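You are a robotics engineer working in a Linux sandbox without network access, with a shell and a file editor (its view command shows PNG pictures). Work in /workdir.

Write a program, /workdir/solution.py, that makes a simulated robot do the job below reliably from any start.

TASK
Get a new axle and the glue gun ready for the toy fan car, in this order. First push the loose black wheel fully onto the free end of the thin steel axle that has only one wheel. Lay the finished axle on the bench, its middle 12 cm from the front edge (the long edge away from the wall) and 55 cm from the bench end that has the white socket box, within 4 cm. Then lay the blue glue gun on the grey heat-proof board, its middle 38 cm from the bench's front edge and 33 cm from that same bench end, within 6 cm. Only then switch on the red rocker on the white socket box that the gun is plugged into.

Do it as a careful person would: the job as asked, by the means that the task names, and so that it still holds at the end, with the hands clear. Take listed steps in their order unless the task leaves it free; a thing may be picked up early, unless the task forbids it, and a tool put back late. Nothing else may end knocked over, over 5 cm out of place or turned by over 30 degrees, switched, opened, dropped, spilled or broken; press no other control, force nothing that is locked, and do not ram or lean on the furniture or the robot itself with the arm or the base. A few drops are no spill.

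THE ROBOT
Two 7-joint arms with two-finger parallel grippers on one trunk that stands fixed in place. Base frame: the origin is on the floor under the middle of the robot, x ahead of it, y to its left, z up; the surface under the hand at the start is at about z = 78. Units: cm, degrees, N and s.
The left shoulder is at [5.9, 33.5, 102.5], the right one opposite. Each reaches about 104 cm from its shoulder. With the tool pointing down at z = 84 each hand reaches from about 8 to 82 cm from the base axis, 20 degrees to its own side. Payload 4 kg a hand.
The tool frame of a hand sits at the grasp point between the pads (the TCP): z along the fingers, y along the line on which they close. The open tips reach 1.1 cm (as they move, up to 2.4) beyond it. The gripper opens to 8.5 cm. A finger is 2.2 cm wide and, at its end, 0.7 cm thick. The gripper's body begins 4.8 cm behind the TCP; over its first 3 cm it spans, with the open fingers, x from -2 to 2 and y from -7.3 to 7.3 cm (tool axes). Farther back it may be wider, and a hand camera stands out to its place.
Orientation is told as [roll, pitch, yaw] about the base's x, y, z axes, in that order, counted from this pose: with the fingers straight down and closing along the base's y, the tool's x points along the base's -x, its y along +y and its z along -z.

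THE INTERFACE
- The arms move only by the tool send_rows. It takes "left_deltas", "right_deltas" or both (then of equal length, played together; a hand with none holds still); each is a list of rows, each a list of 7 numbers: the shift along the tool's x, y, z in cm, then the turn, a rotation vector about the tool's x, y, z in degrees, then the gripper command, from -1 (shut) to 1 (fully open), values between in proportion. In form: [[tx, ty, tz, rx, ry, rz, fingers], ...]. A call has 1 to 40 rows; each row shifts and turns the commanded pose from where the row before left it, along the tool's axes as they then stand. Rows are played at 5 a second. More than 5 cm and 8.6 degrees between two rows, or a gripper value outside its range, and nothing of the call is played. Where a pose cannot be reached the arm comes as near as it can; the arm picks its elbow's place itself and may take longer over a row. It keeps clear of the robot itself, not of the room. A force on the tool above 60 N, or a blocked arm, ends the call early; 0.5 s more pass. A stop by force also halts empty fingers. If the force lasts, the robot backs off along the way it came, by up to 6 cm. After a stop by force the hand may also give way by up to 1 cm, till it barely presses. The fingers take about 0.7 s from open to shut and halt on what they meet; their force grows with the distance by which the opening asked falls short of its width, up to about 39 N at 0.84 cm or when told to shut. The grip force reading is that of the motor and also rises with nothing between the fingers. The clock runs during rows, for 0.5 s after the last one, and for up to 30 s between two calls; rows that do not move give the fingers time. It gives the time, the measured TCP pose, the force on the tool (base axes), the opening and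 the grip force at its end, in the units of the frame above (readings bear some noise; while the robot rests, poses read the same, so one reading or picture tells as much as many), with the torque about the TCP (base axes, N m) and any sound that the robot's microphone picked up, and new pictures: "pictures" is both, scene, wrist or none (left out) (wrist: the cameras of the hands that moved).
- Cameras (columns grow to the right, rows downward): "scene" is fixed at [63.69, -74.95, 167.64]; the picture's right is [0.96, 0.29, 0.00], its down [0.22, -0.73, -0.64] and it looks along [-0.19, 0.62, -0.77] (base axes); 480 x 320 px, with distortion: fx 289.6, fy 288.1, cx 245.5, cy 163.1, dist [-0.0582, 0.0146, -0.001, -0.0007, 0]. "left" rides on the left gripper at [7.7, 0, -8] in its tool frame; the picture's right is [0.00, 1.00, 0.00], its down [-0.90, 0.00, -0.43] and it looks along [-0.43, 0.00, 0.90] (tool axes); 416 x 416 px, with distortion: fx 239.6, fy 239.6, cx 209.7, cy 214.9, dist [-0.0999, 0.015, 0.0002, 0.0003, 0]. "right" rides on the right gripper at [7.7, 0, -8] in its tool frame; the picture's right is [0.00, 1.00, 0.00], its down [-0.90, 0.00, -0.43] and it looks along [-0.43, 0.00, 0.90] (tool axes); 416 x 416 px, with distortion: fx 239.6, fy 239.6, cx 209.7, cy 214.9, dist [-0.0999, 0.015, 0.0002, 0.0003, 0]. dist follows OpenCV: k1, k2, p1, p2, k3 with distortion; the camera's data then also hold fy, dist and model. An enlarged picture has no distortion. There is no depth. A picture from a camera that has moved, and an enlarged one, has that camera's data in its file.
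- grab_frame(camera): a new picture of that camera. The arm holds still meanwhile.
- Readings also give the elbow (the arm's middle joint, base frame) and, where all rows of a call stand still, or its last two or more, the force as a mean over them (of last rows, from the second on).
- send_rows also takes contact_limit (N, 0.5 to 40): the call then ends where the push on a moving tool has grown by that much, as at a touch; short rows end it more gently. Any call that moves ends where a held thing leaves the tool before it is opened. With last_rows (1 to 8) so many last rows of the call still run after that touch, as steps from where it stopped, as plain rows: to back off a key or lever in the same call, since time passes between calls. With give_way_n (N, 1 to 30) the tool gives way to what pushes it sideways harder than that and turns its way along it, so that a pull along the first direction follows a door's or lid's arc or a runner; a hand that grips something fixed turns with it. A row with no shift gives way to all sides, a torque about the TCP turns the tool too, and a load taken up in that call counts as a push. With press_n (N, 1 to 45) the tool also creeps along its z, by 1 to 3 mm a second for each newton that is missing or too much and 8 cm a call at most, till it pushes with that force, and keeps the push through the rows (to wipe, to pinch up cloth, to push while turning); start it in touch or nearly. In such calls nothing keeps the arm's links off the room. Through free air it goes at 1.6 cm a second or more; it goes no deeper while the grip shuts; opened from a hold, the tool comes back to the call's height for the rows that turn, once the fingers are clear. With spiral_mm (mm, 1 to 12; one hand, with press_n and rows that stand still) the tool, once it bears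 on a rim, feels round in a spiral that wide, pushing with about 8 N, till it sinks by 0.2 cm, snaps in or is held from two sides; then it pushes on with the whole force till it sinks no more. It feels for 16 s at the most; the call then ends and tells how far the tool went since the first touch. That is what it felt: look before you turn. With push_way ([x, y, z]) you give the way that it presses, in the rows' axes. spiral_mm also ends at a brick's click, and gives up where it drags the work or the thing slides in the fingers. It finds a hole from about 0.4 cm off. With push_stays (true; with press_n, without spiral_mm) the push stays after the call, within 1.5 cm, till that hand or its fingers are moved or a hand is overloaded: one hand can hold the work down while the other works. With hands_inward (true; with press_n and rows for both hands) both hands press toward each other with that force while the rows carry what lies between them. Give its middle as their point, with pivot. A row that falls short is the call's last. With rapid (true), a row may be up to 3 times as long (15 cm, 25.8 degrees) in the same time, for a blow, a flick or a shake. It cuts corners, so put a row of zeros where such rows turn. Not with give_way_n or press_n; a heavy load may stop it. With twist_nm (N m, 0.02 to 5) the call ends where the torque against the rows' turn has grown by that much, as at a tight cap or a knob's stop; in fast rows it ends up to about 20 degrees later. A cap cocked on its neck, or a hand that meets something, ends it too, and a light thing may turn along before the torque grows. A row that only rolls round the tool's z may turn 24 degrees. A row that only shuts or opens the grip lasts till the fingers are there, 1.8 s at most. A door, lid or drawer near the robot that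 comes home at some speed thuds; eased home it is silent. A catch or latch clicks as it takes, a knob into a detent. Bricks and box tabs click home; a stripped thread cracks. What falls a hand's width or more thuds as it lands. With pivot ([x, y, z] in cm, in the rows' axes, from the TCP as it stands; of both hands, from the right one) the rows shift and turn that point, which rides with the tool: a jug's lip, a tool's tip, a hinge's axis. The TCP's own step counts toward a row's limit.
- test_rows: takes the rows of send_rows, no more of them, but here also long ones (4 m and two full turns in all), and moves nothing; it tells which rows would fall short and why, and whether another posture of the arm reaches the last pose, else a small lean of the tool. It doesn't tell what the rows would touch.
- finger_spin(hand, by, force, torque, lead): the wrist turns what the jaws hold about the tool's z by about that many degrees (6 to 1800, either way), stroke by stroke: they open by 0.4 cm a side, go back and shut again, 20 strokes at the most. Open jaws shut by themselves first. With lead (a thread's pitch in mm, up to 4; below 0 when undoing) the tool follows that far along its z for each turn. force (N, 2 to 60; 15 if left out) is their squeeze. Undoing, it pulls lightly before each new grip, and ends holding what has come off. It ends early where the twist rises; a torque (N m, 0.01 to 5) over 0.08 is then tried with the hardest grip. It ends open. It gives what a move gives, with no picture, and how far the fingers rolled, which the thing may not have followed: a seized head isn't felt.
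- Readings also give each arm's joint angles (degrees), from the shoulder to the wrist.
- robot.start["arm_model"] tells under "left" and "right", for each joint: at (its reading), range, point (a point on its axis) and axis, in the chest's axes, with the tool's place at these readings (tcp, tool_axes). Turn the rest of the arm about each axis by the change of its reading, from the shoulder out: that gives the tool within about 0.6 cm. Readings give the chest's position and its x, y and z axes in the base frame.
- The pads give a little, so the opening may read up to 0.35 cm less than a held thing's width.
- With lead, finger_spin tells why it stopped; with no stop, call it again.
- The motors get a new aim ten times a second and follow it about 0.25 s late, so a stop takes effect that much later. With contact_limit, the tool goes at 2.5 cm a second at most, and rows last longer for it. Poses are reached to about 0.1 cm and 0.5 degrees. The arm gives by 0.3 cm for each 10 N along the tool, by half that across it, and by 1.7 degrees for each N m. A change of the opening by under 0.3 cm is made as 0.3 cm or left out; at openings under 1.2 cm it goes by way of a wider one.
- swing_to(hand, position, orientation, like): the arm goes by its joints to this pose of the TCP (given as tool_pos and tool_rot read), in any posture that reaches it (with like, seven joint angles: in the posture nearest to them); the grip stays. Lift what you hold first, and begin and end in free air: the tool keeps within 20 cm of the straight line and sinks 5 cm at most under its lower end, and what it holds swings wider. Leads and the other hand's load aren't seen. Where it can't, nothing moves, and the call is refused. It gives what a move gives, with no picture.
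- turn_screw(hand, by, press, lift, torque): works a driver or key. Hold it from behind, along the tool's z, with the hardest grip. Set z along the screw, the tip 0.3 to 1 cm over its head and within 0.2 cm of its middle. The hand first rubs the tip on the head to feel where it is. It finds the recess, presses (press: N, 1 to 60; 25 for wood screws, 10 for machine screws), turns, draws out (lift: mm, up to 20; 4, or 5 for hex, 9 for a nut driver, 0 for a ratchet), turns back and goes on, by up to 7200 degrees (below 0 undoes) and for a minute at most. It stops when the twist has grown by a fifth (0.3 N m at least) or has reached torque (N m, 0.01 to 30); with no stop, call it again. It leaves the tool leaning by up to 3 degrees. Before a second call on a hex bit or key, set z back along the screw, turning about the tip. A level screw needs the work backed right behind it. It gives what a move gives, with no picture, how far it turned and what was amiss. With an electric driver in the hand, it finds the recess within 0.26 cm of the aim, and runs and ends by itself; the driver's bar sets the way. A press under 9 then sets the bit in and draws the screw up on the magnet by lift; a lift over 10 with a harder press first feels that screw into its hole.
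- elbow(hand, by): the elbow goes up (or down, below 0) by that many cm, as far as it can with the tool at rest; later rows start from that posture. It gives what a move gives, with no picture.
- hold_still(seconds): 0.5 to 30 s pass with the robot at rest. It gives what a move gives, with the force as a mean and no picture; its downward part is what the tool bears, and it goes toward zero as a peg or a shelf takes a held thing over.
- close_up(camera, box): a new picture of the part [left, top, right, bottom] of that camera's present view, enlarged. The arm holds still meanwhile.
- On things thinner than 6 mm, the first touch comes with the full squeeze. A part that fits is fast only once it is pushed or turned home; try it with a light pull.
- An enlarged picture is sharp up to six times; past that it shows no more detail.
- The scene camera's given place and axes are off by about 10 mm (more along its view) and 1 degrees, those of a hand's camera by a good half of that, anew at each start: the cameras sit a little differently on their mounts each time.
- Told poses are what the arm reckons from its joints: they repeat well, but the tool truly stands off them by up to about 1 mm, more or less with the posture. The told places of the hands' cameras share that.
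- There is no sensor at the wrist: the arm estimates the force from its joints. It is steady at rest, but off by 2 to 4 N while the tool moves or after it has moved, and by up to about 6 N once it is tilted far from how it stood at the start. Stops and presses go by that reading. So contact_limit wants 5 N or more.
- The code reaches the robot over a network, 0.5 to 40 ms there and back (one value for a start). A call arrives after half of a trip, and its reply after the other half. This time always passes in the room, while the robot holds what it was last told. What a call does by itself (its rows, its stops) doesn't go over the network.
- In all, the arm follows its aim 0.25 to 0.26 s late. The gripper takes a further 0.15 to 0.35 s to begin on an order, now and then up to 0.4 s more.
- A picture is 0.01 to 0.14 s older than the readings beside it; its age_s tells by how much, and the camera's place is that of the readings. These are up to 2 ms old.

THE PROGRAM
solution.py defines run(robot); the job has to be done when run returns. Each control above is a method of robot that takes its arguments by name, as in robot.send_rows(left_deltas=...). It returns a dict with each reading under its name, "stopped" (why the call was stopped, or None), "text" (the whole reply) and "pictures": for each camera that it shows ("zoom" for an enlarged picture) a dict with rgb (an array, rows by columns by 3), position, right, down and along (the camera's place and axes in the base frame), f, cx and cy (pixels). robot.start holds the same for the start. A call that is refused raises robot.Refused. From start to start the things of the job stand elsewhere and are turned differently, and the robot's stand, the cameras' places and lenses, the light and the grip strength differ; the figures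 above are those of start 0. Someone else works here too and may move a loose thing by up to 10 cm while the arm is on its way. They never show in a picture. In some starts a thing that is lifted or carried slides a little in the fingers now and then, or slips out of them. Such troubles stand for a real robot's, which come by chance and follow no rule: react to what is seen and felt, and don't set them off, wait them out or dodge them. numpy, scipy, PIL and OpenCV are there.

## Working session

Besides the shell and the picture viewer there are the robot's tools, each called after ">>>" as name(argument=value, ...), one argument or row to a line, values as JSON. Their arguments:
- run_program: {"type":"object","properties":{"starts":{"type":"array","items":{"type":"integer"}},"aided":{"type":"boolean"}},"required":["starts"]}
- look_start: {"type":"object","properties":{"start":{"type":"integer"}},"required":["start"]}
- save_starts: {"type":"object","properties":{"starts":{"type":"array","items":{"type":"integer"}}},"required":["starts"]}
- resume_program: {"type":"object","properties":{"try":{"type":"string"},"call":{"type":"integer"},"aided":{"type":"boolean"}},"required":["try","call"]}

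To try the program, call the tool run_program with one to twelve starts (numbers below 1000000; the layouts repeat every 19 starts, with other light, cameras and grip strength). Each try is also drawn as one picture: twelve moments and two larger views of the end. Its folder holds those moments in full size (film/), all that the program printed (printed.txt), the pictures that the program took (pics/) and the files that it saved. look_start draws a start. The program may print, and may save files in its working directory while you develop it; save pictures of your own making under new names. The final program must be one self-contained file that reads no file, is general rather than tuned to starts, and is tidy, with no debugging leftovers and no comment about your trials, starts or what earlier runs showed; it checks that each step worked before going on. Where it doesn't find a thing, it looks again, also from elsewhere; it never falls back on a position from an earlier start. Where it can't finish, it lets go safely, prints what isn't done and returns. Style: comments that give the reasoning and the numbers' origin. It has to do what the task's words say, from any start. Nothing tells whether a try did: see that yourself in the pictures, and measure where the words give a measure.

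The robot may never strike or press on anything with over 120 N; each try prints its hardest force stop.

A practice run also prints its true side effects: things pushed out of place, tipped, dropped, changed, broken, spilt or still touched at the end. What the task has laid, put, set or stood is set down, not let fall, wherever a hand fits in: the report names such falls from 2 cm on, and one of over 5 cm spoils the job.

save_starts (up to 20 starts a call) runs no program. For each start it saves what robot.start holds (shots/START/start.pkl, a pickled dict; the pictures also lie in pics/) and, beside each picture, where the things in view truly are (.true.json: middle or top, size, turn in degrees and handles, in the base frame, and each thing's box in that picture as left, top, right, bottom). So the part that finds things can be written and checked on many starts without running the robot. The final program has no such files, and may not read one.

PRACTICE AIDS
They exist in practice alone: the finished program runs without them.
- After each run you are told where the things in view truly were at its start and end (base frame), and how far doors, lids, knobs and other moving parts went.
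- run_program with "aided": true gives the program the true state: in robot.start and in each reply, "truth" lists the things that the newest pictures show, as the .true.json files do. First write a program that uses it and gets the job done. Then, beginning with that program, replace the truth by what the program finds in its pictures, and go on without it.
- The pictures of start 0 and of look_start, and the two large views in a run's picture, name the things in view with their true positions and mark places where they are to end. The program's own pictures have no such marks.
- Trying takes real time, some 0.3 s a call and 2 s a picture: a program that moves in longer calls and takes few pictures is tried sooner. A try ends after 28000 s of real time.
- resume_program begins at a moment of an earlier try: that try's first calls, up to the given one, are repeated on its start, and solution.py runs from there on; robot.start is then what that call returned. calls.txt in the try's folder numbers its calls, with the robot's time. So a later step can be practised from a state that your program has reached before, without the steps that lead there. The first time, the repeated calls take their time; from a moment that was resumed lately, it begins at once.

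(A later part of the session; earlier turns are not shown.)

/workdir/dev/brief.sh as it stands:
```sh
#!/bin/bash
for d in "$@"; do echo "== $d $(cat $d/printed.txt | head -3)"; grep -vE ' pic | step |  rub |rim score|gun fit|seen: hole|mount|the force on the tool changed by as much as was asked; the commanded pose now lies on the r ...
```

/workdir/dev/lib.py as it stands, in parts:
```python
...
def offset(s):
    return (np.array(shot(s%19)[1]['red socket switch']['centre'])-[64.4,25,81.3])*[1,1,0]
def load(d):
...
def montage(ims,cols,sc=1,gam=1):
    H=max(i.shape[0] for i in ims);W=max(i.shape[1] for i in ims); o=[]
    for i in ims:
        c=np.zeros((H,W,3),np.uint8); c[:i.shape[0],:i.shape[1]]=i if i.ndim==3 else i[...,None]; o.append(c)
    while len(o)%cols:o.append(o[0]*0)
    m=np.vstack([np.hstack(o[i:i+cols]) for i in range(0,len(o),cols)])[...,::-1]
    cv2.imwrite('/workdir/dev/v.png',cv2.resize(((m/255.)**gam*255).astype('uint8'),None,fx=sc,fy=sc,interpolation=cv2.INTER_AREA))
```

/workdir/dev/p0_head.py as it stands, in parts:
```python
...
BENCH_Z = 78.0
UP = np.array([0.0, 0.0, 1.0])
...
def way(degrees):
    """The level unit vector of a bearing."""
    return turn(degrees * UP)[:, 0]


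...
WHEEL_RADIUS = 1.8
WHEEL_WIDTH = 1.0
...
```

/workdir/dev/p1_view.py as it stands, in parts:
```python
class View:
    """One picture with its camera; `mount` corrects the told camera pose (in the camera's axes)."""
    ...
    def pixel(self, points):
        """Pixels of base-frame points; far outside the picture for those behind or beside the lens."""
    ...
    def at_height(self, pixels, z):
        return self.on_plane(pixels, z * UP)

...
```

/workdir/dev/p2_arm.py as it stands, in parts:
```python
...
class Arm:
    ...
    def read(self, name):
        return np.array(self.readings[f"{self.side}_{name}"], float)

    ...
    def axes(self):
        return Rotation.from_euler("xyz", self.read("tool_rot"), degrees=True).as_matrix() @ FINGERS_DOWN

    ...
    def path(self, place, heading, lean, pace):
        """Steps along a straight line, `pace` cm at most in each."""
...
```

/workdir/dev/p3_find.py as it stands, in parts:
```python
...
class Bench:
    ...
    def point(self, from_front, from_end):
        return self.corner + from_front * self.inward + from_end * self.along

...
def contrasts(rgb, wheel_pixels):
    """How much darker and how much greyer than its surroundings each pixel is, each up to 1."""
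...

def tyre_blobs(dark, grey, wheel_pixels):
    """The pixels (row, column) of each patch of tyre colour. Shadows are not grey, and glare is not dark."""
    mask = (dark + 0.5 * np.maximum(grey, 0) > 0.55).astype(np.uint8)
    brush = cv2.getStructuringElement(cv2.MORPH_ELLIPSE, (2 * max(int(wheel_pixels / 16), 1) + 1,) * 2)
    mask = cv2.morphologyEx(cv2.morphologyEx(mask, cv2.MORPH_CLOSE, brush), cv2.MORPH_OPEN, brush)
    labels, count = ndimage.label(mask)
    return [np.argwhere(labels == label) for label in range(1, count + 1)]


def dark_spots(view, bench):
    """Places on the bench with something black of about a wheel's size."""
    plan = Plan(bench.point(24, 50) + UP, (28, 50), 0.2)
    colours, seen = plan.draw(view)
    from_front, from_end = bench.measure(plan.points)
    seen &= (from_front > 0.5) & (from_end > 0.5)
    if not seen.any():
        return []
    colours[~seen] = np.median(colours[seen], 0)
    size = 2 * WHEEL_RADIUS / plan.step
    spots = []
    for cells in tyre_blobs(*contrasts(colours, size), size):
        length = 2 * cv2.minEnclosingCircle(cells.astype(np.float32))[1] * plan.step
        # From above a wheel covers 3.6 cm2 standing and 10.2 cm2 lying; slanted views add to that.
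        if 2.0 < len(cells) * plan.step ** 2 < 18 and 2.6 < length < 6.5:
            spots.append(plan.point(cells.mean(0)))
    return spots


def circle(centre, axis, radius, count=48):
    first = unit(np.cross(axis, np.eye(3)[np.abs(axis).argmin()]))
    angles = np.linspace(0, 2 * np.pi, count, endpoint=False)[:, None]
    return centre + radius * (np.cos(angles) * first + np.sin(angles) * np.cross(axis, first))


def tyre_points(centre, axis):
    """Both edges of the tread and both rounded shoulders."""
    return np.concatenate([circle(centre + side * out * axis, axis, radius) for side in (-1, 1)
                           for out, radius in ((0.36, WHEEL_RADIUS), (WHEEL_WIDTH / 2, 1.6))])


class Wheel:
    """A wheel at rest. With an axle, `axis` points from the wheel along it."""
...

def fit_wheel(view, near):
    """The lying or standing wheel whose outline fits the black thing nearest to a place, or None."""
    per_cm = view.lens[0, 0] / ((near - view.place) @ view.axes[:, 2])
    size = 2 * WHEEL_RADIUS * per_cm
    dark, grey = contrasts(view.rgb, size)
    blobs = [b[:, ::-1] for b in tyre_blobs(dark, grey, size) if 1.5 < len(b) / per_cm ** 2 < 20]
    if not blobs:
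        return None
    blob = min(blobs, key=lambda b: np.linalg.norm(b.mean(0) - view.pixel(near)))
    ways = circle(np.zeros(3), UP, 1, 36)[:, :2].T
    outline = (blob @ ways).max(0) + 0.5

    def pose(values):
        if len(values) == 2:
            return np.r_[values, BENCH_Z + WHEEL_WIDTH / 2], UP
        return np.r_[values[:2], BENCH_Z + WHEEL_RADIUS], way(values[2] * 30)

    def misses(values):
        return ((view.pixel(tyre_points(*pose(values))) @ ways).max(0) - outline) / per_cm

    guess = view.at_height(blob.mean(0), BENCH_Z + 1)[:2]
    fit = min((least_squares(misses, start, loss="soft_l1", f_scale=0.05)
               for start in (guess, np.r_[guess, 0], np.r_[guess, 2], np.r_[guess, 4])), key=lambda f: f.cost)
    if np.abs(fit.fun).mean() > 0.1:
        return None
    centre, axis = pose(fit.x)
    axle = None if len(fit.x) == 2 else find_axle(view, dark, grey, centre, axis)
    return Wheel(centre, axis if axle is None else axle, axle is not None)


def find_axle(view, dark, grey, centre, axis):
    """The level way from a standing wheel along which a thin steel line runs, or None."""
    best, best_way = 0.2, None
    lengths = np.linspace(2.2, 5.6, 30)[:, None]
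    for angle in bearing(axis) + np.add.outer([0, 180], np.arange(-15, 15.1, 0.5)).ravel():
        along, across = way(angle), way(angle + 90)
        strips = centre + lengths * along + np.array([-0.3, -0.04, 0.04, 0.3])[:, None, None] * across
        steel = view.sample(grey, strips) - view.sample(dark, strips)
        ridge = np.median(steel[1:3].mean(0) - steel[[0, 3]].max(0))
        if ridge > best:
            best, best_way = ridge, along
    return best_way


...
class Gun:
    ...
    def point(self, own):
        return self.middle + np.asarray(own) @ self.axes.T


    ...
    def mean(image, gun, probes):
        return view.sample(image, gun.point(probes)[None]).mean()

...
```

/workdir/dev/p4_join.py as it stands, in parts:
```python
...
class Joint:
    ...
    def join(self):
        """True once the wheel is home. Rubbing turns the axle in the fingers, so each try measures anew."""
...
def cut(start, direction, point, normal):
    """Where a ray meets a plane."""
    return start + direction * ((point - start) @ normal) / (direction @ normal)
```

```bash
cd /workdir && cat dev/p4_join.py dev/dbg.py dev/lib.py dev/build.sh
```

```text
# ---------------------------------------------------------------- pushing the wheel on

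class Lost(Exception):
    """A held thing has left the fingers."""


def holds_wheel(arm):
    return 3.2 < arm.gap < 3.9


class Unclear(Exception):
    """A picture or a touch that does not fit what the hands are thought to hold."""


class Joint:
    """The axle in the holder's fingers and the loose wheel in the pusher's, face to face.

    All is measured in the holder's camera, so its mounting error drops out, and is then kept in each
    hand's own axes, so that the arms' readings tell at any time where the tip stands to the hole.
    """

    def __init__(self, holder, pusher):
        self.holder, self.pusher = holder, pusher
        self.centre = np.array([0, 0, 1.3])
        self.tip = self.centre - (AXLE_LENGTH, 0, 0)
        self.hole, self.face = np.array([0, 0, FINGERTIP + 0.2]), np.eye(3)
        self.rest = np.zeros(3)

    @property
    def along(self):
        """The axle's way in the base frame."""
        return self.holder.axes @ unit(self.tip - self.centre)

    @property
    def normal(self):
        return self.pusher.axes @ self.face[:, 2]

    def check_hands(self):
        if not (holds_wheel(self.holder) and holds_wheel(self.pusher)):
            raise Lost

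    def offset(self):
        """The tip from the hole: x and y across the face, z the gap (below 0 inside)."""
        return (self.pusher.to_own(self.holder.to_base(self.tip)) - self.hole) @ self.face

    def forces(self):
        return (self.holder.read("force") - self.pusher.read("force")) / 2

    def push(self):
        """The force between the parts. Each arm's estimate has its own offset; the mean of both is steadier."""
        return (self.forces() - self.rest) @ self.normal

    def play(self, shifts):
        self.pusher.play([np.r_[self.face @ shift, 0, 0, 0] for shift in shifts])
        self.check_hands()

    def step(self, by, pace=0.1):
        count = int(np.ceil(max(np.linalg.norm(by) / pace, 1)))
        self.play([np.divide(by, count)] * count + [np.zeros(3)] * 2)
        log('   step', np.array(by), 'off', self.offset(), 'push', round(self.push(), 1), (self.forces() - self.rest) @ self.pusher.axes)  #DBG

    def bring(self, wanted, within):
        """The joints stick by up to 1 mm, so what the readings show to be missing is added again."""
        for _ in range(5):
            missing = self.offset() - wanted
            if np.linalg.norm(missing[:2]) < within and abs(missing[2]) < 0.1:
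                return
            self.step(missing, pace=0.5)

    def face_each_other(self, gap):
        """Turns the axle into JOIN_WAY and sets the wheel square before its tip."""
        axes = tool_axes(270)
        axes = turn(swing_between(axes @ unit(self.tip - self.centre), JOIN_WAY)) @ axes
        self.holder.move(JOIN_PLACE - axes @ self.centre, *heading_and_lean(axes, 270), pace=3)
        self.square_up(gap)

    def square_up(self, gap):
        axes = tool_axes(-90, swing_between(-UP, -JOIN_WAY))
        axes = turn(swing_between(axes @ self.face[:, 2], -self.along)) @ axes
        place = self.holder.to_base(self.tip) + gap * self.along - axes @ self.hole
        self.pusher.move(place, *heading_and_lean(axes, -90), pace=3)
        self.check_hands()

    def sight_face(self):
        """Updates how the loose wheel lies in the fingers; gives the close view."""
        near = self.pusher.to_base(self.hole)
        view = self.holder.close_up(near, 2.6)
        found = find_face(view, near, self.pusher.axes)
        if found is None:
            raise Unclear
        self.hole, self.face = self.pusher.to_own(found[0]), self.pusher.axes.T @ found[1]
        return view

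    def touch(self, across, deepest):
        """Creeps on, keeping the offset across the face, till the parts bear on each other with about 3 N."""
        self.rest = self.forces()
        while self.offset()[2] > deepest:
            if self.push() > 2.5:
                return True
            self.step(np.r_[0.3 * (self.offset() - across)[:2] * (self.push() < 1.5), 0.12])
        return False

    def measure(self):
        """Finds the tip, the hole and the axle's way, and leaves the tip a little before the face."""
        holder = self.holder
        view = holder.close_up(holder.to_base(self.centre), 4.2)
        pixel = find_held_wheel(view, holder.to_base(self.centre), holder.axes)
        if pixel is None:
            raise Unclear
        eye, centre_ray = holder.to_own(view.place), view.ray(pixel) @ holder.axes
        slid = cut(eye, centre_ray, self.centre, (1, 0, 0)) - self.centre
        self.centre, self.tip = self.centre + slid, self.tip + slid

        # With the wheel 2.5 cm behind the tip as the camera sees it, the bright steel shows against black.
        self.square_up(3)
        behind = 2.5 * unit(self.tip - eye) @ holder.axes.T @ self.pusher.axes @ self.face
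        self.bring(BESIDE_HOLE - behind, 0.2)
        view = self.sight_face()
        pixel = find_tip(view, holder.to_base(self.tip), self.along)
        if pixel is None:
            raise Unclear
        tip_ray = view.ray(pixel) @ view.axes
        self.tip = cut(eye, view.ray(pixel) @ holder.axes, self.tip, (1, 0, 0))
        log('seen: hole', self.hole, self.face[:, 2], 'tip', self.tip, 'centre', self.centre)  #DBG

        # The thin tip's distance does not show, but once it touches the face it lies in that plane.
        self.bring(BESIDE_HOLE + UP, 0.1)
        if not self.touch(BESIDE_HOLE, -1.5):
            raise Unclear
        view = self.sight_face()
        self.tip = holder.to_own(cut(view.place, view.axes @ tip_ray, self.pusher.to_base(self.hole), self.normal))
        # The held wheel's middle lies on its ray, an axle's length from the tip.
        along = (self.tip - eye) @ centre_ray
        beside = np.linalg.norm(self.tip - eye - along * centre_ray)
        self.centre = eye + centre_ray * (along - np.sqrt(max(AXLE_LENGTH ** 2 - beside ** 2, 0)))
        log('touched: hole', self.hole, self.face[:, 2], 'tip', self.tip, 'off', self.offset(), 'centre', self.centre, 'way', unit(self.tip - self.centre), 'skew', self.skew())  #DBG
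        self.step((0, 0, -0.8), pace=0.3)

    def skew(self):
        return np.linalg.norm(swing_between(self.normal, -self.along))

    def thread(self):
        """Gets the tip into the hole's mouth.

        The play is under 0.2 mm, less than the arms can aim, so the hub is rubbed over the tip in a fine
        spiral with about 2 N; more would drag the parts round in the fingers.
        """
        self.bring((0, 0, 0.25), 0.04)
        if not self.touch(np.zeros(3), -0.25):
            return True
        start, at = self.offset(), np.zeros(3)
        # Friction holds the tip for the first 0.7 mm, so the spiral begins that wide.
        angles = np.radians(np.arange(0, 360 * 14, 30))
        spiral = (0.07 + 0.016 * angles / (2 * np.pi))[:, None] * np.c_[np.cos(angles), np.sin(angles), 0 * angles]
        for half_turn in np.split(spiral, 28):
            if self.offset()[2] < -0.1:
                break
            shifts = np.diff(np.vstack([at, half_turn]), axis=0)
            self.play(shifts + 0.04 * np.clip(2 - self.push(), -2, 2) * UP / len(shifts))
            at = half_turn[-1]
            log('   rub', at, self.offset(), round(self.push(), 1))  #DBG
        # Takes the spiral's sideways pull off again and follows the tip in.
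        self.step(np.r_[(start - self.offset() - at)[:2], 0.4])
        log('threaded', self.offset(), np.linalg.norm(at).round(2))  #DBG
        return self.offset()[2] < -0.2

    def ease(self, force):
        """Goes on or back till the push is `force`; the two arms together give about 0.9 mm per newton."""
        for _ in range(14):
            missing = force - self.push()
            if abs(missing) < 1.2 or not -0.8 < self.offset()[2] < -0.1:
                return
            self.step((0, 0, np.clip(0.08 * missing, -0.6, 0.4)))

    def press_home(self):
        """A firm push, then a light pull, which only a wheel that is home withstands."""
        self.ease(27)
        self.ease(-5)
        fast = self.offset()[2] < 0.09 - HOLE_DEPTH
        log('pulled', self.offset(), round(self.push(), 1))  #DBG
        self.ease(0)
        return fast

    def join(self):
        """True once the wheel is home. Rubbing turns the axle in the fingers, so each try measures anew."""
        self.face_each_other(7)
        truths(self.holder, self.pusher)  #DBG
        for _ in range(4):
            try:
                self.measure()
                # A skew is put right by the next round's squaring up.
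                if self.skew() < 4 and self.thread() and self.press_home():
                    return True
            except Unclear:
                log('unclear')  #DBG
                pass
            self.step((0, 0, -3), pace=0.3)
        return False


def cut(start, direction, point, normal):
    """Where a ray meets a plane."""
    return start + direction * ((point - start) @ normal) / (direction @ normal)


import pickle
DATA, LOG = [], []
np.set_printoptions(precision=2, suppress=True, linewidth=200, legacy='1.25')
def log(*a):
    s = ' '.join(str(x) for x in a).replace('array', ''); LOG.append(f"{RD[0]['time'] if RD else 0:6.1f} {s}")
RD = []
def truths(left, right):
    if 'truth' not in left.robot.start: return
    for t in left.robot.grab_frame(camera='left').get('truth', []):
        if t['name'].startswith('big'):
            a = left if 'set' in t['name'] else right
            log('  TRUE', t['name'], a.to_own(np.array(t['centre'])), 'yaw', t['yaw'], 'tilt', t['tilt'], 'hand lean', a.lean, a.read('joint angles').round())
def _keeping(f, kind):
    def g(self, *a, **k):
        v = f(self, *a, **k); DATA.append(dict(v.picture, tag=self.side[0] + kind, mount=self.mount, read={k: x for k, x in self.readings.items() if k.startswith(('left', 'right', 'time'))})); log('pic', len(DATA) - 1, DATA[-1]['tag']); return v
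    return g
Arm.look = _keeping(Arm.look, ''); Arm.close_up = _keeping(Arm.close_up, 'z')
_call = Arm.call
def _c(self, control, **k):
    if not RD: RD.append(self.readings)
    s = _call(self, control, **k)
    extra = [l for l in self.readings['text'].split('\n') if l.startswith(('heard', 'stopped', 'row', 'short', 'note')) or 'short' in l]
    if extra: log('   !', self.side, extra)
    return s
Arm.call = _c
_run = run
def run(robot):
    try: _run(robot)
    finally:
        pickle.dump(DATA, open('data.pkl', 'wb')); open('log.txt', 'w').write('\n'.join(LOG) + '\n')
import pickle,glob,time,sys,json
exec(''.join(open(f).read() for f in sorted(glob.glob('/workdir/dev/p[0-9]_*.py'))))
np.set_printoptions(precision=2,suppress=True,linewidth=180)
def shot(s):
    d=pickle.load(open(f'/workdir/shots/{s}/start.pkl','rb')); T={}
    for c in ('scene','left','right'):
        for t in json.load(open(f'/workdir/shots/{s}/pics/000_{c}.true.json'))['things']: T.setdefault(t['name'],t)
    return d,T
def offset(s):
    return (np.array(shot(s%19)[1]['red socket switch']['centre'])-[64.4,25,81.3])*[1,1,0]
def load(d):
    D=pickle.load(open(d+'/data.pkl','rb'))
    if isinstance(D,list):
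        L=D; D={}
        for p in L:
            D[p['tag']]=p; n=0
            while f"{p['tag']}.{n}" in D: n+=1
            D[f"{p['tag']}.{n}"]=p
    return D
def montage(ims,cols,sc=1,gam=1):
    H=max(i.shape[0] for i in ims);W=max(i.shape[1] for i in ims); o=[]
    for i in ims:
        c=np.zeros((H,W,3),np.uint8); c[:i.shape[0],:i.shape[1]]=i if i.ndim==3 else i[...,None]; o.append(c)
    while len(o)%cols:o.append(o[0]*0)
    m=np.vstack([np.hstack(o[i:i+cols]) for i in range(0,len(o),cols)])[...,::-1]
    cv2.imwrite('/workdir/dev/v.png',cv2.resize(((m/255.)**gam*255).astype('uint8'),None,fx=sc,fy=sc,interpolation=cv2.INTER_AREA))
#!/bin/bash
# build.sh [final]
cd /workdir
if [ "$1" = final ]; then cat dev/p[0-9]_*.py | grep -v '#DBG' > solution.py; else cat dev/p[0-9]_*.py dev/dbg.py > solution.py; fi
python3 -m py_compile solution.py && (python3 -m pyflakes solution.py 2>/dev/null; wc -l solution.py); rm -rf __pycache__
```

```bash
cd /workdir && dev/brief.sh runs/019_start116 runs/019_start117
```

```text
== runs/019_start116 Stopped, because a wheel could not be picked up. Not done: lay the axle at its place; lay the glue gun on the board; switch the socket on.
 37.7 bench [21. 45.2 78. ] 0.0 [64.55 29.98 81.6 ]
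 81.7 wheel [29.03 -2.07 78.5 ] (([29.1 , -2.01, 78.5 ]), ([0., 0., 1.]), False)
 96.8 wheel [31.97 9.87 79.8 ] (([31.85, 9.96, 79.8 ]), ([1. , 0.02, 0. ]), True)
 141.4 touched: hole [-0.07 0.1 2.23] [-0. -0. 1.] tip [-6.39 -0.09 1.31] off [-0.07 -0.59 -0. ] centre [0. 0. 1.19] way [-1. -0.01 0.02] skew 1.90
 159.6 threaded [ 0.04 -0.01 -0.41] 0.1
 164.7 pulled [-0.07 -0.06 -0.89] 10.4
 178.9 laid [-0.05 -0.04 0.13] 3.55 True
 183.9 axle None None
 203.6 wheel [ 33.01 -12.71 79.8 ] None
 213.9 wheel [ 33.01 -12.65 79.8 ] None
 224.2 wheel [ 33.02 -12.65 79.8 ] None
 234.4 wheel [ 33.02 -12.66 79.8 ] None
 244.7 wheel [ 33.01 -12.66 79.8 ] None
 254.9 wheel [ 33.01 -12.68 79.8 ] None
 265.1 wheel [ 33.01 -12.67 79.8 ] None
 275.3 wheel [ 33.02 -12.68 79.8 ] None
 285.7 wheel [ 33. -12.66 79.8 ] None
 295.9 wheel [ 33.02 -12.67 79.8 ] None
== runs/019_start117 Stopped, because a wheel could not be picked up. Not done: lay the axle at its place; lay the glue gun on the board; switch the socket on.
 26.4 bench [25.8 45.2 78. ] 0.0 [69.27 30.05 81.6 ]
 69.5 wheel [33.92 -1.99 78.5 ] (([33.95, -1.95, 78.5 ]), ([0., 0., 1.]), False)
 84.3 wheel [36.79 9.99 79.8 ] (([36.73, 10.01, 79.8 ]), ([1. , 0.01, 0. ]), True)
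 127.7 touched: hole [-0.04 0.01 2.36] [ 0.02 -0. 1. ] tip [-6.55 -0.08 1.32] off [-0.1 -0.51 -0. ] centre [-0.16 0. 1.22] way [-1. -0.01 0.01] skew 0.97
 151.0 threaded [ 0.03 -0. -0.37] 0.11
 157.9 ! right ['heard: snap']
 173.2 pulled [ 0.02 0.03 -0.52] -5.0
 190.2 laid [ 0.06 -0.04 0.08] 3.55 True
 195.5 axle None None
 215.5 wheel [ 37.86 -12.99 79.8 ] None
 225.8 wheel [ 37.82 -13. 79.8 ] None
 236.2 wheel [ 37.86 -12.99 79.8 ] None
 246.6 wheel [ 37.85 -13.03 79.8 ] None
 257.0 wheel [ 37.86 -13. 79.8 ] None
 267.7 wheel [ 37.85 -13.01 79.8 ] None
 278.1 wheel [ 37.86 -12.99 79.8 ] None
 288.9 wheel [ 37.85 -13. 79.8 ] None
 299.6 wheel [ 37.85 -12.98 79.8 ] None
 310.3 wheel [ 37.85 -13. 79.8 ] None
```

```bash
cd /workdir && sed -n '/threaded/,/laid/p' runs/019_start116/log.txt | cut -c1-200; echo; sed -n '/threaded/,/laid/p' runs/019_start117/log.txt | cut -c1-200; dev/brief.sh runs/019_start130 runs/019_start133 runs/019_start114 runs/019_start131
```

```text
 159.6 threaded [ 0.04 -0.01 -0.41] 0.1
 161.3    step [0.  0.  0.4] off [ 0.03 -0.   -0.41] push 5.7 [-0.12 -0.67  5.67]
 163.0    step [0.  0.  0.4] off [-0.    0.   -0.45] push 9.6 [-0.1  -0.31  9.59]
 164.7    step [0.  0.  0.4] off [-0.07 -0.06 -0.89] push 10.4 [ 0.08 -1.21 10.39]
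 164.7 pulled [-0.07 -0.06 -0.89] 10.4
 178.9    ! left ["stopped in row 14 (left hand): the force on the tool changed by as much as was asked; the commanded pose now lies on the row's line, as far along as the tool got"]
 178.9 laid [-0.05 -0.04  0.13] 3.55 True

 151.0 threaded [ 0.03 -0.   -0.37] 0.11
 152.7    step [0.  0.  0.4] off [-0.01  0.02 -0.4 ] push 5.3 [-0.56  0.78  5.29]
 154.5    step [0.  0.  0.4] off [ 0.   -0.   -0.39] push 9.7 [-0.35  0.19  9.68]
 156.2    step [0.  0.  0.4] off [-0.03 -0.01 -0.38] push 13.5 [ 1.07  0.49 13.52]
 157.9    ! right ['heard: snap']
 157.9    step [0.  0.  0.4] off [ 0.    0.   -0.49] push 16.4 [ 0.6  -0.37 16.42]
 159.6    step [0.  0.  0.4] off [-0.04  0.   -0.5 ] push 21.2 [ 1.6   0.15 21.19]
 161.3    step [0.  0.  0.4] off [-0.06 -0.   -0.52] push 25.1 [ 2.62 -0.22 25.04]
 162.7    step [0.   0.   0.15] off [-0.07 -0.03 -0.52] push 27.2 [ 1.91  0.08 27.16]
 164.8    step [ 0.   0.  -0.6] off [-0.08 -0.03 -0.51] push 20.2 [ 0.71  0.39 20.22]
 166.9    step [ 0.   0.  -0.6] off [-0.08 -0.02 -0.51] push 14.3 [ 1.12  0.32 14.33]
 169.0    step [ 0.   0.  -0.6] off [-0.09 -0.01 -0.5 ] push 7.5 [-0.2   0.04  7.48]
 171.1    step [ 0.   0.  -0.6] off [-0.07 -0.02 -0.5 ] push 2.4 [-0.75 -0.59  2.41]
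 173.2    step [ 0.    0.   -0.59] off [ 0.02  0.03 -0.52] push -5.0 [-0.92 -0.73 -4.96]
 173.2 pulled [ 0.02  0.03 -0.52] -5.0
 175.0    step [0.  0.  0.4] off [-0.02 -0.02 -0.5 ] push -1.3 [-0.59  0.09 -1.33]
 176.3    step [0.   0.   0.11] off [-0.01 -0.02 -0.5 ] push 0.3 [-0.09 -0.25  0.31]
 190.2    ! left ["stopped in row 15 (left hand): the force on the tool changed by as much as was asked; the commanded pose now lies on the row's line, as far along as the tool got"]
 190.2 laid [ 0.06 -0.04  0.08] 3.55 True
== runs/019_start130 Stopped, because a wheel could not be picked up. Not done: lay the axle at its place; lay the glue gun on the board; switch the socket on.
 24.6 bench [20.8 40.2 78. ] 0.0 [64.28 25.05 81.6 ]
 67.4 wheel [28.98 -7. 78.5 ] (([29.02, -7.03, 78.5 ]), ([0., 0., 1.]), False)
 83.6 wheel [31.8 4.89 79.8 ] (([31.8 , 4.93, 79.8 ]), ([1. , 0.03, 0. ]), True)
 132.0 touched: hole [-0.03 -0.08 2.24] [ 0.02 -0. 1. ] tip [-6.45 -0.07 1.37] off [ 0.12 -0.56 0. ] centre [-0.05 -0. 1.25] way [-1. -0.01 0.02] skew 0.54
 196.8 threaded [-0.27 0.24 -0.03] 0.29
 220.4 touched: hole [-0.02 -0.07 2.19] [ 0.02 -0. 1. ] tip [-6.51 -0.02 1.36] off [ 0.02 -0.53 -0. ] centre [-0.11 0. 1.35] way [-1. -0. 0.] skew 0.74
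 255.4 threaded [-0.03 0.01 -0.42] 0.15
 262.3 ! right ['heard: snap']
 277.8 pulled [-0.07 -0.03 -0.56] -4.7
 296.9 laid [ 0.02 -0.03 -0.05] 3.59 True
 302.7 axle None None
 323.2 wheel [ 32.84 -17.86 79.8 ] None
 329.3 ! left ['STOP
 334.7 wheel [ 32.85 -17.85 79.8 ] None
 340.8 ! left ['STOP
 346.3 wheel [ 32.86 -17.86 79.8 ] None
 357.1 wheel [ 32.84 -17.88 79.8 ] None
 367.7 wheel [ 32.83 -17.88 79.8 ] None
 378.5 wheel [ 32.83 -17.85 79.8 ] None
 389.2 wheel [ 32.82 -17.85 79.8 ] None
 399.9 wheel [ 32.85 -17.86 79.8 ] None
 410.6 wheel [ 32.81 -17.84 79.8 ] None
 421.4 wheel [ 32.86 -17.85 79.8 ] None
== runs/019_start133 Stopped, because a wheel could not be picked up. Not done: lay the axle at its place; lay the glue gun on the board; switch the socket on.
 26.0 bench [20.71 40.08 78. ] 0.5 [64.36 25.14 81.6 ]
 61.7 wheel [29.08 -7.2 78.5 ] (([29.1 , -7.11, 78.5 ]), ([0., 0., 1.]), False)
 77.8 wheel [31.89 4.98 79.8 ] (([31.83, 5. , 79.8 ]), ([1. , 0.02, 0. ]), True)
 123.2 touched: hole [ 0.14 -0. 2.32] [0.03 0. 1. ] tip [-6.51 0.02 1.34] off [-0.08 -0.55 0. ] centre [-0.11 0. 1.2 ] way [-1. 0. 0.02] skew 0.35
 137.3 threaded [ 0.05 -0.01 -0.38] 0.08
 144.1 ! right ['heard: snap']
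 159.4 pulled [ 0.04 -0.02 -0.52] -4.3
 175.7 laid [-0.01 -0.04 0.09] 3.55 True
 180.9 axle None None
 200.8 wheel [ 33.21 -17.93 79.8 ] None
 206.6 ! left ['STOP
 212.1 wheel [ 33.24 -17.97 79.8 ] None
 217.9 ! left ['STOP
 223.2 wheel [ 33.22 -17.95 79.8 ] None
 233.3 wheel [ 33.19 -17.95 79.8 ] None
 243.5 wheel [ 33.22 -17.91 79.8 ] None
 253.8 wheel [ 33.21 -17.95 79.8 ] None
 264.2 wheel [ 33.22 -17.92 79.8 ] None
 274.6 wheel [ 33.19 -17.94 79.8 ] None
 284.8 wheel [ 33.21 -17.94 79.8 ] None
 295.1 wheel [ 33.22 -17.94 79.8 ] None
== runs/019_start114 
 25.3 bench [21. 40. 78.] 0.0 [64.48 25. 81.6 ]
 62.2 wheel [29.06 -7.07 78.5 ] (([29.04, -6.99, 78.5 ]), ([0., 0., 1.]), False)
 77.8 wheel [31.95 4.99 79.8 ] (([31.85, 4.99, 79.8 ]), ([1. , 0.01, 0. ]), True)
 125.3 touched: hole [-0.2 0.12 2.32] [ 0.04 -0. 1. ] tip [-6.59 0.03 0.55] off [ 0.02 -0.55 0. ] centre [-0.2 -0.02 0.14] way [-1. 0.01 0.06] skew 1.21
 184.9 threaded [-0.18 0.32 0. ] 0.29
 209.0 touched: hole [-0.19 0.14 2.13] [ 0.02 -0. 1. ] tip [-6.5 0.02 0.57] off [ 0. -0.51 0. ] centre [-0.12 -0.02 0.11] way [-1. 0.01 0.07] skew 2.27
 230.0 threaded [ 0.03 0.01 -0.3 ] 0.12
 237.0 ! right ['heard: snap']
 252.6 pulled [ 0.01 -0.01 -0.48] -5.2
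 269.5 laid [ 0.03 -0.01 0.57] 3.57 True
 275.3 axle [ 33.05 -11.56 79.8 ] (([ 33. , -17.93, 79.8 ]), 6.37)
 301.0 gun [ 74.79 -29.94 79.6 ] 321.49 (([ 74.9 , -30.28, 79.6 ]), 319.51, 1) -128.50 [ 0. -0. 0.]
 302.3 gun still [-0.09 -0.06 0. ]
 308.6 rest 0 0 -130.50 [ 0.15 -0.13 0. ]
 319.5 gun set [-0.01 0.11 -0. ] 2.51 STOP
 331.5 gun lies [0.01 0.34 1.6 ]
 348.8 axle [ 33.06 -11.55 79.8 ] (([ 33.02, -17.92, 79.8 ]), 6.37)
 378.1 pressed [64.4 24.14 84.15] [64.5 25.14 81.6 ] [-0. -1. -0.] ['heard: click']
== runs/019_start131 
 24.4 bench [25.8 45. 78. ] 0.0 [69.35 29.85 81.6 ]
 60.4 wheel [34.1 -2.04 78.5 ] (([34.08, -2. , 78.5 ]), ([0., 0., 1.]), False)
 75.8 wheel [36.8 9.94 79.8 ] (([36.77, 9.92, 79.8 ]), ([1., 0., 0.]), True)
 122.1 touched: hole [-0.07 -0.1 2.34] [ 0.03 -0. 1. ] tip [-6.51 -0.02 1.39] off [-0.04 -0.6 0. ] centre [-0.11 0. 1.3 ] way [-1. -0. 0.01] skew 0.61
 160.8 threaded [ 0.05 -0.03 -0.39] 0.19
 166.0 ! right ['heard: snap']
 174.2 pulled [-0.12 -0.05 -0.85] 25.3
 188.6 laid [ 0.03 -0.03 -0.01] 3.56 True
 194.1 axle [37.81 -6.48 79.8 ] (([ 37.89, -12.87, 79.8 ]), 6.39)
 214.5 gun [ 79.26 -14.09 79.6 ] 226.47 (([ 79.25, -14.26, 79.6 ]), 226.61, 1) -43.52 [ 4.17 -15.45 0. ]
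 215.7 gun still [0.05 0.01 0. ]
 222.1 rest -170 0 -212.14 [ 4.54 7.22 -0. ]
 240.5 gun set [0. 0.04 0.12] 2.57 STOP
 257.5 gun lies [-0.15 -0.25 1.6 ]
 274.5 axle [37.81 -6.49 79.8 ] (([ 37.89, -12.87, 79.8 ]), 6.38)
 303.9 pressed [69.41 28.88 84.03] [69.43 29.97 81.6 ] [-0. -1. -0.] ['heard: click']
```

```bash
cd /workdir && cat dev/show.py; ls runs/019_start116 runs/019_start116/film; grep -n 'pic' runs/019_start116/log.txt | sed -n 18,45p
```

```text
import pickle,sys,cv2,numpy as np,glob
tags=sys.argv[1].split(','); sc=float(sys.argv[2]); gam=float(sys.argv[3])
rows=[]
for d in sys.argv[4:]:
    D=pickle.load(open(d+'/data.pkl','rb')); r=[]
    if isinstance(D,list):
        L=D; D={}
        for p in L:
            D[p['tag']]=p; n=0
            while f"{p['tag']}.{n}" in D: n+=1
            D[f"{p['tag']}.{n}"]=p
    for t in tags:
        im=D[t]['rgb'][...,::-1] if t in D else np.zeros((416,416,3),np.uint8)
        c=np.zeros((416,416,3),np.uint8); c[:im.shape[0],:im.shape[1]]=im[:416,:416]
        c=((c/255.)**gam*255).astype('uint8'); c=cv2.resize(c,None,fx=sc,fy=sc,interpolation=cv2.INTER_AREA)
        cv2.putText(c,d.split('/')[-1]+' '+t,(3,12),0,0.42,(0,255,255),1); r.append(c)
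    rows.append(np.hstack(r))
cv2.imwrite('dev/v.png',np.vstack(rows))
runs/019_start116:
calls.txt
data.pkl
film
film.png
log.txt
pics
printed.txt
solution.py

runs/019_start116/film:
00_0s.png
01_38s.png
02_63s.png
03_76s.png
04_94s.png
05_117s.png
06_139s.png
07_165s.png
08_193s.png
09_215s.png
10_260s.png
11_303s.png
21:  81.7 pic 17 rz
23:  94.3 pic 18 l
24:  94.3 pic 19 lz
25:  96.8 pic 20 lz
27: 123.5 pic 21 lz
29: 126.3 pic 22 lz
43: 141.4 pic 23 lz
65: 183.9 pic 24 lz
67: 198.7 pic 25 l
68: 198.7 pic 26 lz
69: 203.6 pic 27 lz
71: 209.0 pic 28 l
72: 209.0 pic 29 lz
73: 213.9 pic 30 lz
75: 219.2 pic 31 l
76: 219.2 pic 32 lz
77: 224.2 pic 33 lz
79: 229.5 pic 34 l
80: 229.5 pic 35 lz
81: 234.4 pic 36 lz
83: 239.8 pic 37 l
84: 239.8 pic 38 lz
85: 244.7 pic 39 lz
87: 250.0 pic 40 l
88: 250.0 pic 41 lz
89: 254.9 pic 42 lz
91: 260.2 pic 43 l
92: 260.2 pic 44 lz
```

```bash
cd /workdir && cat > dev/t_axle.py <<'EOF'
exec(open('dev/lib.py').read())
def log(*a): print(*a)
ims=[]
for r in sys.argv[1:]:
    L=pickle.load(open(r+'/data.pkl','rb'))
    lines=open(r+'/log.txt').read().split('\n')
    k=[i for i,l in enumerate(lines) if ' axle ' in l][0]
    n=int(lines[k-1].split()[2])
    for m in (n,n+2,n+3):
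        ims.append(L[m]['rgb']); print(r,m,L[m]['rgb'].shape,L[m]['f'])
montage(ims,6,0.6)
EOF
python3 dev/t_axle.py runs/019_start116 runs/019_start117 runs/019_start130 runs/019_start133
```

```text
runs/019_start116 24 (416, 416, 3) 578.6
runs/019_start116 26 (416, 416, 3) 921.9
runs/019_start116 27 (416, 416, 3) 568.3
runs/019_start117 22 (416, 416, 3) 545.0
runs/019_start117 24 (416, 416, 3) 891.3
runs/019_start117 25 (416, 416, 3) 882.8
runs/019_start130 26 (416, 416, 3) 563.6
runs/019_start130 28 (416, 416, 3) 929.4
runs/019_start130 29 (416, 416, 3) 903.9
runs/019_start133 17 (416, 416, 3) 550.6
runs/019_start133 19 (416, 416, 3) 914.5
runs/019_start133 20 (416, 416, 3) 901.5
```

View /workdir/dev/v.png

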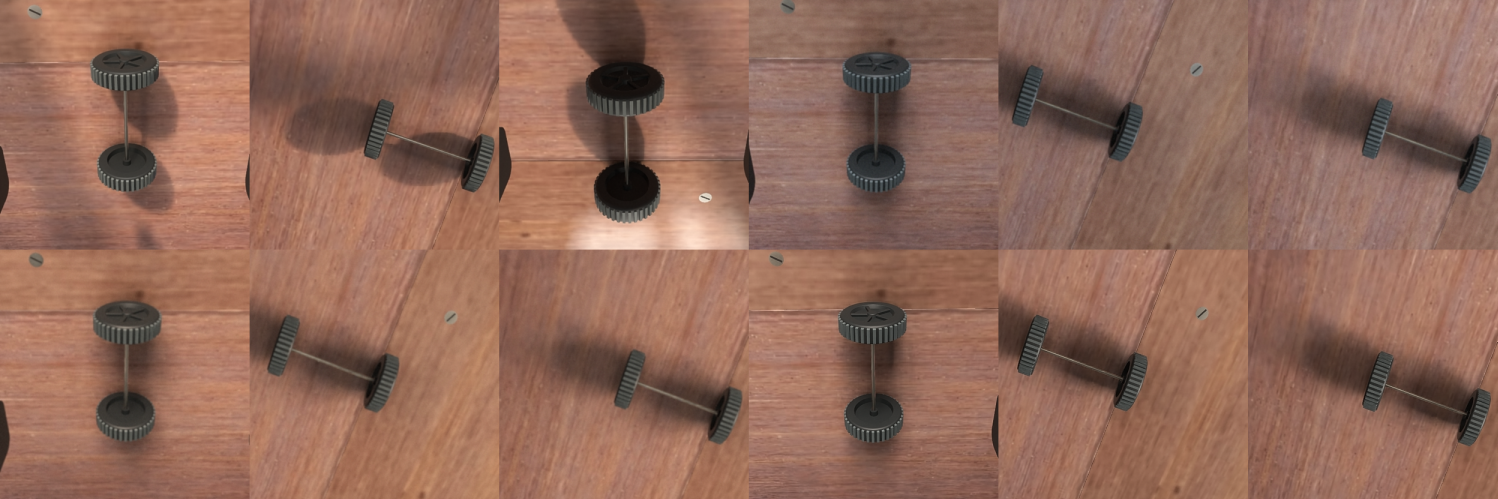

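```bash
cd /workdir && cat > dev/t_axle.py <<'EOF'
exec(open('dev/lib.py').read())
def log(*a): print(*a)
ims=[]
for r in sys.argv[1:]:
    L=pickle.load(open(r+'/data.pkl','rb'))
    s=int(r.split('start')[1])
    lines=open(r+'/log.txt').read().split('\n')
    k=[i for i,l in enumerate(lines) if ' axle ' in l][0]
    n=int(lines[k-1].split()[2])
    near=np.array([33,-15+3.2,79.8])+offset(s)
    for m in (n,n+3):
        v=View(L[m],L[m]['mount'])
        per_cm = v.lens[0, 0] / ((near - v.place) @ v.axes[:, 2])
        size=3.6*per_cm
        dark,grey=contrasts(v.rgb,size)
        im=v.rgb.copy()
        for b in tyre_blobs(dark,grey,size):
            im[tuple(b.T)]=im[tuple(b.T)]//2+np.array([0,100,0],np.uint8)
        ims+= [im,(np.clip(dark,0,1)*255).astype('uint8'),(np.clip(grey,0,1)*255).astype('uint8')]
montage(ims,6,0.6)
EOF
python3 dev/t_axle.py runs/019_start116 runs/019_start117 runs/019_start130 runs/019_start133
```

```text
(no output)
```

View /workdir/dev/v.png

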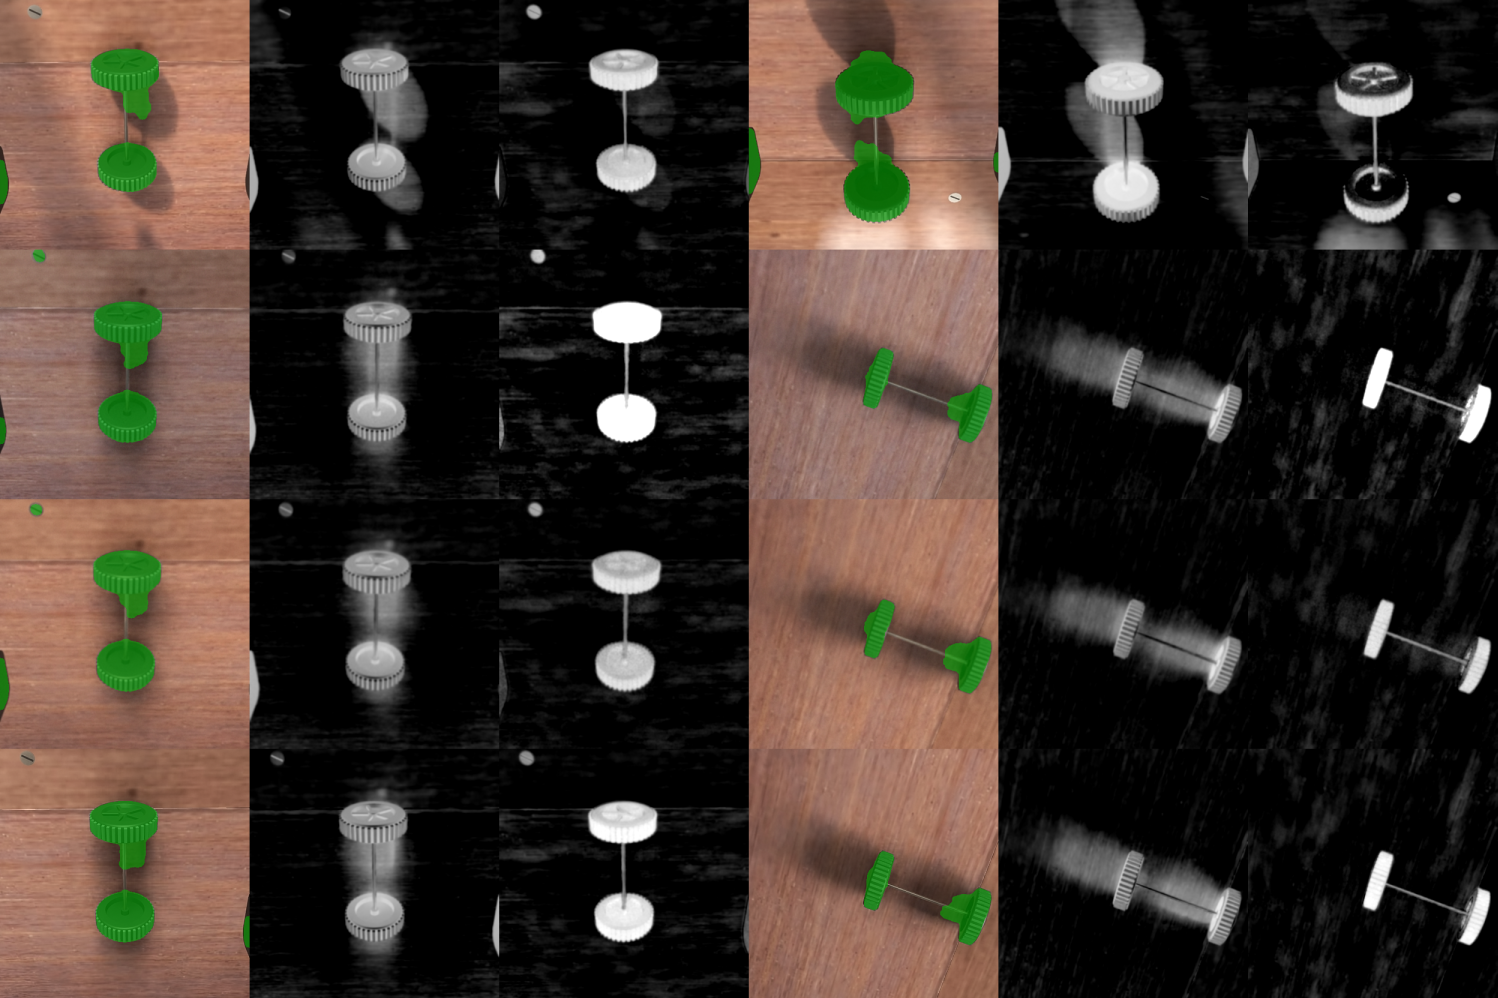

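```bash
cd /workdir && cp -r dev dev_bak_ctx3 && python3 - <<'EOF'
import re
p='dev/p3_find.py'; s=open(p).read()
s=s.replace('''def tyre_blobs(dark, grey, wheel_pixels):
    """The pixels (row, column) of each patch of tyre colour. Shadows are not grey, and glare is not dark."""
    mask = (dark + 0.5 * np.maximum(grey, 0) > 0.55).astype(np.uint8)
    brush = cv2.getStructuringElement(cv2.MORPH_ELLIPSE, (2 * max(int(wheel_pixels / 16), 1) + 1,) * 2)
    mask = cv2.morphologyEx(cv2.morphologyEx(mask, cv2.MORPH_CLOSE, brush), cv2.MORPH_OPEN, brush)
    labels, count = ndimage.label(mask)
    return [np.argwhere(labels == label) for label in range(1, count + 1)]
''','''def tyre_blobs(dark, grey, wheel_pixels):
    """The pixels (row, column) of each patch of tyre colour. Shadows are not grey, and glare is not dark.

    A tyre scores about 1 and a deep shadow up to 0.7; as that varies with the light, several levels are cut.
    """
    brush = cv2.getStructuringElement(cv2.MORPH_ELLIPSE, (2 * max(int(wheel_pixels / 16), 1) + 1,) * 2)
    blobs = []
    for level in (0.55, 0.67, 0.79):
        mask = (dark + 0.5 * np.maximum(grey, 0) > level).astype(np.uint8)
        mask = cv2.morphologyEx(cv2.morphologyEx(mask, cv2.MORPH_CLOSE, brush), cv2.MORPH_OPEN, brush)
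        labels, count = ndimage.label(mask)
        blobs += [np.argwhere(labels == label) for label in range(1, count + 1)]
    return blobs
''')
s=s.replace('''        if 2.0 < len(cells) * plan.step ** 2 < 18 and 2.6 < length < 6.5:
            spots.append(plan.point(cells.mean(0)))
''','''        spot = plan.point(cells.mean(0))
        if 2.0 < len(cells) * plan.step ** 2 < 18 and 2.6 < length < 6.5:
            spots = [other for other in spots if np.linalg.norm(other - spot) > WHEEL_RADIUS] + [spot]
''')
old=s[s.index('def fit_wheel'):s.index('def find_axle')]
new='''def fit_outline(view, blob, per_cm):
    """(mean misfit in cm, centre, axis) of the lying or standing wheel whose outline best fits a blob."""
    ways = circle(np.zeros(3), UP, 1, 36)[:, :2].T
    outline = (blob @ ways).max(0) + 0.5

    def pose(values):
        if len(values) == 2:
            return np.r_[values, BENCH_Z + WHEEL_WIDTH / 2], UP
        return np.r_[values[:2], BENCH_Z + WHEEL_RADIUS], way(values[2] * 30)

    def misses(values):
        return ((view.pixel(tyre_points(*pose(values))) @ ways).max(0) - outline) / per_cm

    guess = view.at_height(blob.mean(0), BENCH_Z + 1)[:2]
    fit = min((least_squares(misses, start, loss="soft_l1", f_scale=0.05)
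               for start in (guess, np.r_[guess, 0], np.r_[guess, 2], np.r_[guess, 4])), key=lambda f: f.cost)
    return (np.abs(fit.fun).mean(), *pose(fit.x))


def fit_wheel(view, near):
    """The wheel that fits the black thing nearest to a place, or None."""
    per_cm = view.lens[0, 0] / ((near - view.place) @ view.axes[:, 2])
    size = 2 * WHEEL_RADIUS * per_cm
    dark, grey = contrasts(view.rgb, size)
    blobs = [b[:, ::-1] for b in tyre_blobs(dark, grey, size) if 1.5 < len(b) / per_cm ** 2 < 20]
    if not blobs:
        return None
    away = [np.linalg.norm(b.mean(0) - view.pixel(near)) / per_cm for b in blobs]
    misfit, centre, axis = min((fit_outline(view, b, per_cm) for b, cm in zip(blobs, away) if cm < min(away) + 1.5),
                               key=lambda fit: fit[0])
    log('   misfit', round(misfit, 3))  #DBG
    if misfit > 0.1:
        return None
    axle = find_axle(view, dark, grey, centre, axis) if axis[2] < 0.9 else None
    return Wheel(centre, axis if axle is None else axle, axle is not None)


'''
s=s.replace(old,new); open(p,'w').write(s)
EOF
cat > dev/t_fit.py <<'EOF'
exec(open('dev/lib.py').read())
MF=[]
def log(*a): MF.append(a[1])
import os
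bad=[]
for r in sys.argv[1:]:
    if not os.path.exists(r+'/log.txt'): continue
    L=pickle.load(open(r+'/data.pkl','rb'))
    s=int(r.split('start')[1]); off=offset(s)
    lines=open(r+'/log.txt').read().split('\n')
    out=[]; nw=0
    for i,l in enumerate(lines):
        w=l.split()
        if len(w)<2 or w[1] not in ('wheel','axle'): continue
        k=i-1
        while ' pic ' not in lines[k]: k-=1
        n=int(lines[k].split()[2]); v=View(L[n],L[n]['mount'])
        if w[1]=='wheel':
            nw+=1
            if nw>3: continue
            nears=[np.array([float(x) for x in l[l.index('[')+1:l.index(']')].split()])]
        else:
            nears=[np.array([33,-15+d,79.8])+off for d in (3.2,-3.2)]
        for near in nears:
            t=time.time(); f=fit_wheel(v,near); t=time.time()-t
            out.append(f"{w[1][0]}{MF[-1]:.2f}"+('' if f else ' NONE')+(f"/{np.linalg.norm(f.centre-near):.1f}{'A' if f.has_axle else 'L' if f.lying else 'S'}" if f else ''))
            if not f or (w[1]=='axle' and not f.has_axle): bad.append(v.rgb)
    print(r[5:],' '.join(out),round(t,2))
if bad: montage(bad,4,0.8)
EOF
python3 dev/t_fit.py runs/018* runs/019*
```

```text
018_start101 w0.01/0.1L w0.01/0.1A a0.01/0.4A a0.02/0.5A 0.33
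018_start102 w0.01/0.0L w0.01/0.0A a0.01/0.4A a0.02/0.4A 0.62
018_start103 w0.01/0.0L w0.01/0.0A a0.01/0.4A a0.02/0.4A 0.39
018_start105 w0.01/0.1L w0.01/0.1A a0.02/0.2A a0.03/0.2A 0.41
018_start106 w0.01/0.1L w0.01/0.1A a0.02/0.2A a0.02/0.2A 0.44
018_start107 w0.01/0.0L w0.01/0.0A a0.01/0.5A a0.02/0.5A 0.39
019_start114 w0.01/0.1L w0.01/0.1A a0.01/0.2A a0.02/0.3A a0.01/0.3A a0.03/0.3A 0.35
019_start115 w0.01/0.0L w0.01/0.0A a0.01/0.3A a0.02/0.4A a0.01/0.3A a0.02/0.4A 0.51
019_start116 w0.01/0.1L w0.02/0.1A a0.04/0.6A a0.03/0.5A w0.04/0.1A 0.36
019_start117 w0.01/0.0L w0.01/0.1A a0.02/0.3A a0.03/0.3A w0.03/0.0A 0.24
019_start118 w0.01/0.0L w0.01/0.1A a0.01/0.5A a0.02/0.5A a0.01/0.5A a0.02/0.5A 0.42
019_start127 w0.01/0.0L w0.01/0.0A a0.02/0.3A a0.03/0.3A a0.02/0.3A a0.03/0.3A 0.5
019_start128 w0.01/0.0L w0.01/0.0A a0.02/0.3A a0.03/0.3A a0.02/0.3A a0.03/0.4A 0.5
019_start129 w0.01/0.1L w0.01/0.1A a0.02/0.2A a0.02/0.2A a0.02/0.2A a0.02/0.2A 0.39
019_start130 w0.02/0.0L w0.02/0.1A a0.04/0.3A a0.03/1.6L w0.06/0.1A 0.32
019_start131 w0.01/0.0L w0.01/0.0A a0.01/0.4A a0.01/0.3A a0.01/0.4A a0.02/0.3A 0.41
019_start132 w0.01/0.0L w0.02/0.0A a0.02/0.1A a0.03/0.2A a0.02/0.1A a0.03/0.2A 0.44
019_start133 w0.01/0.1L w0.01/0.0A a0.02/0.3A a0.03/0.3A w0.03/0.1A 0.26
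```

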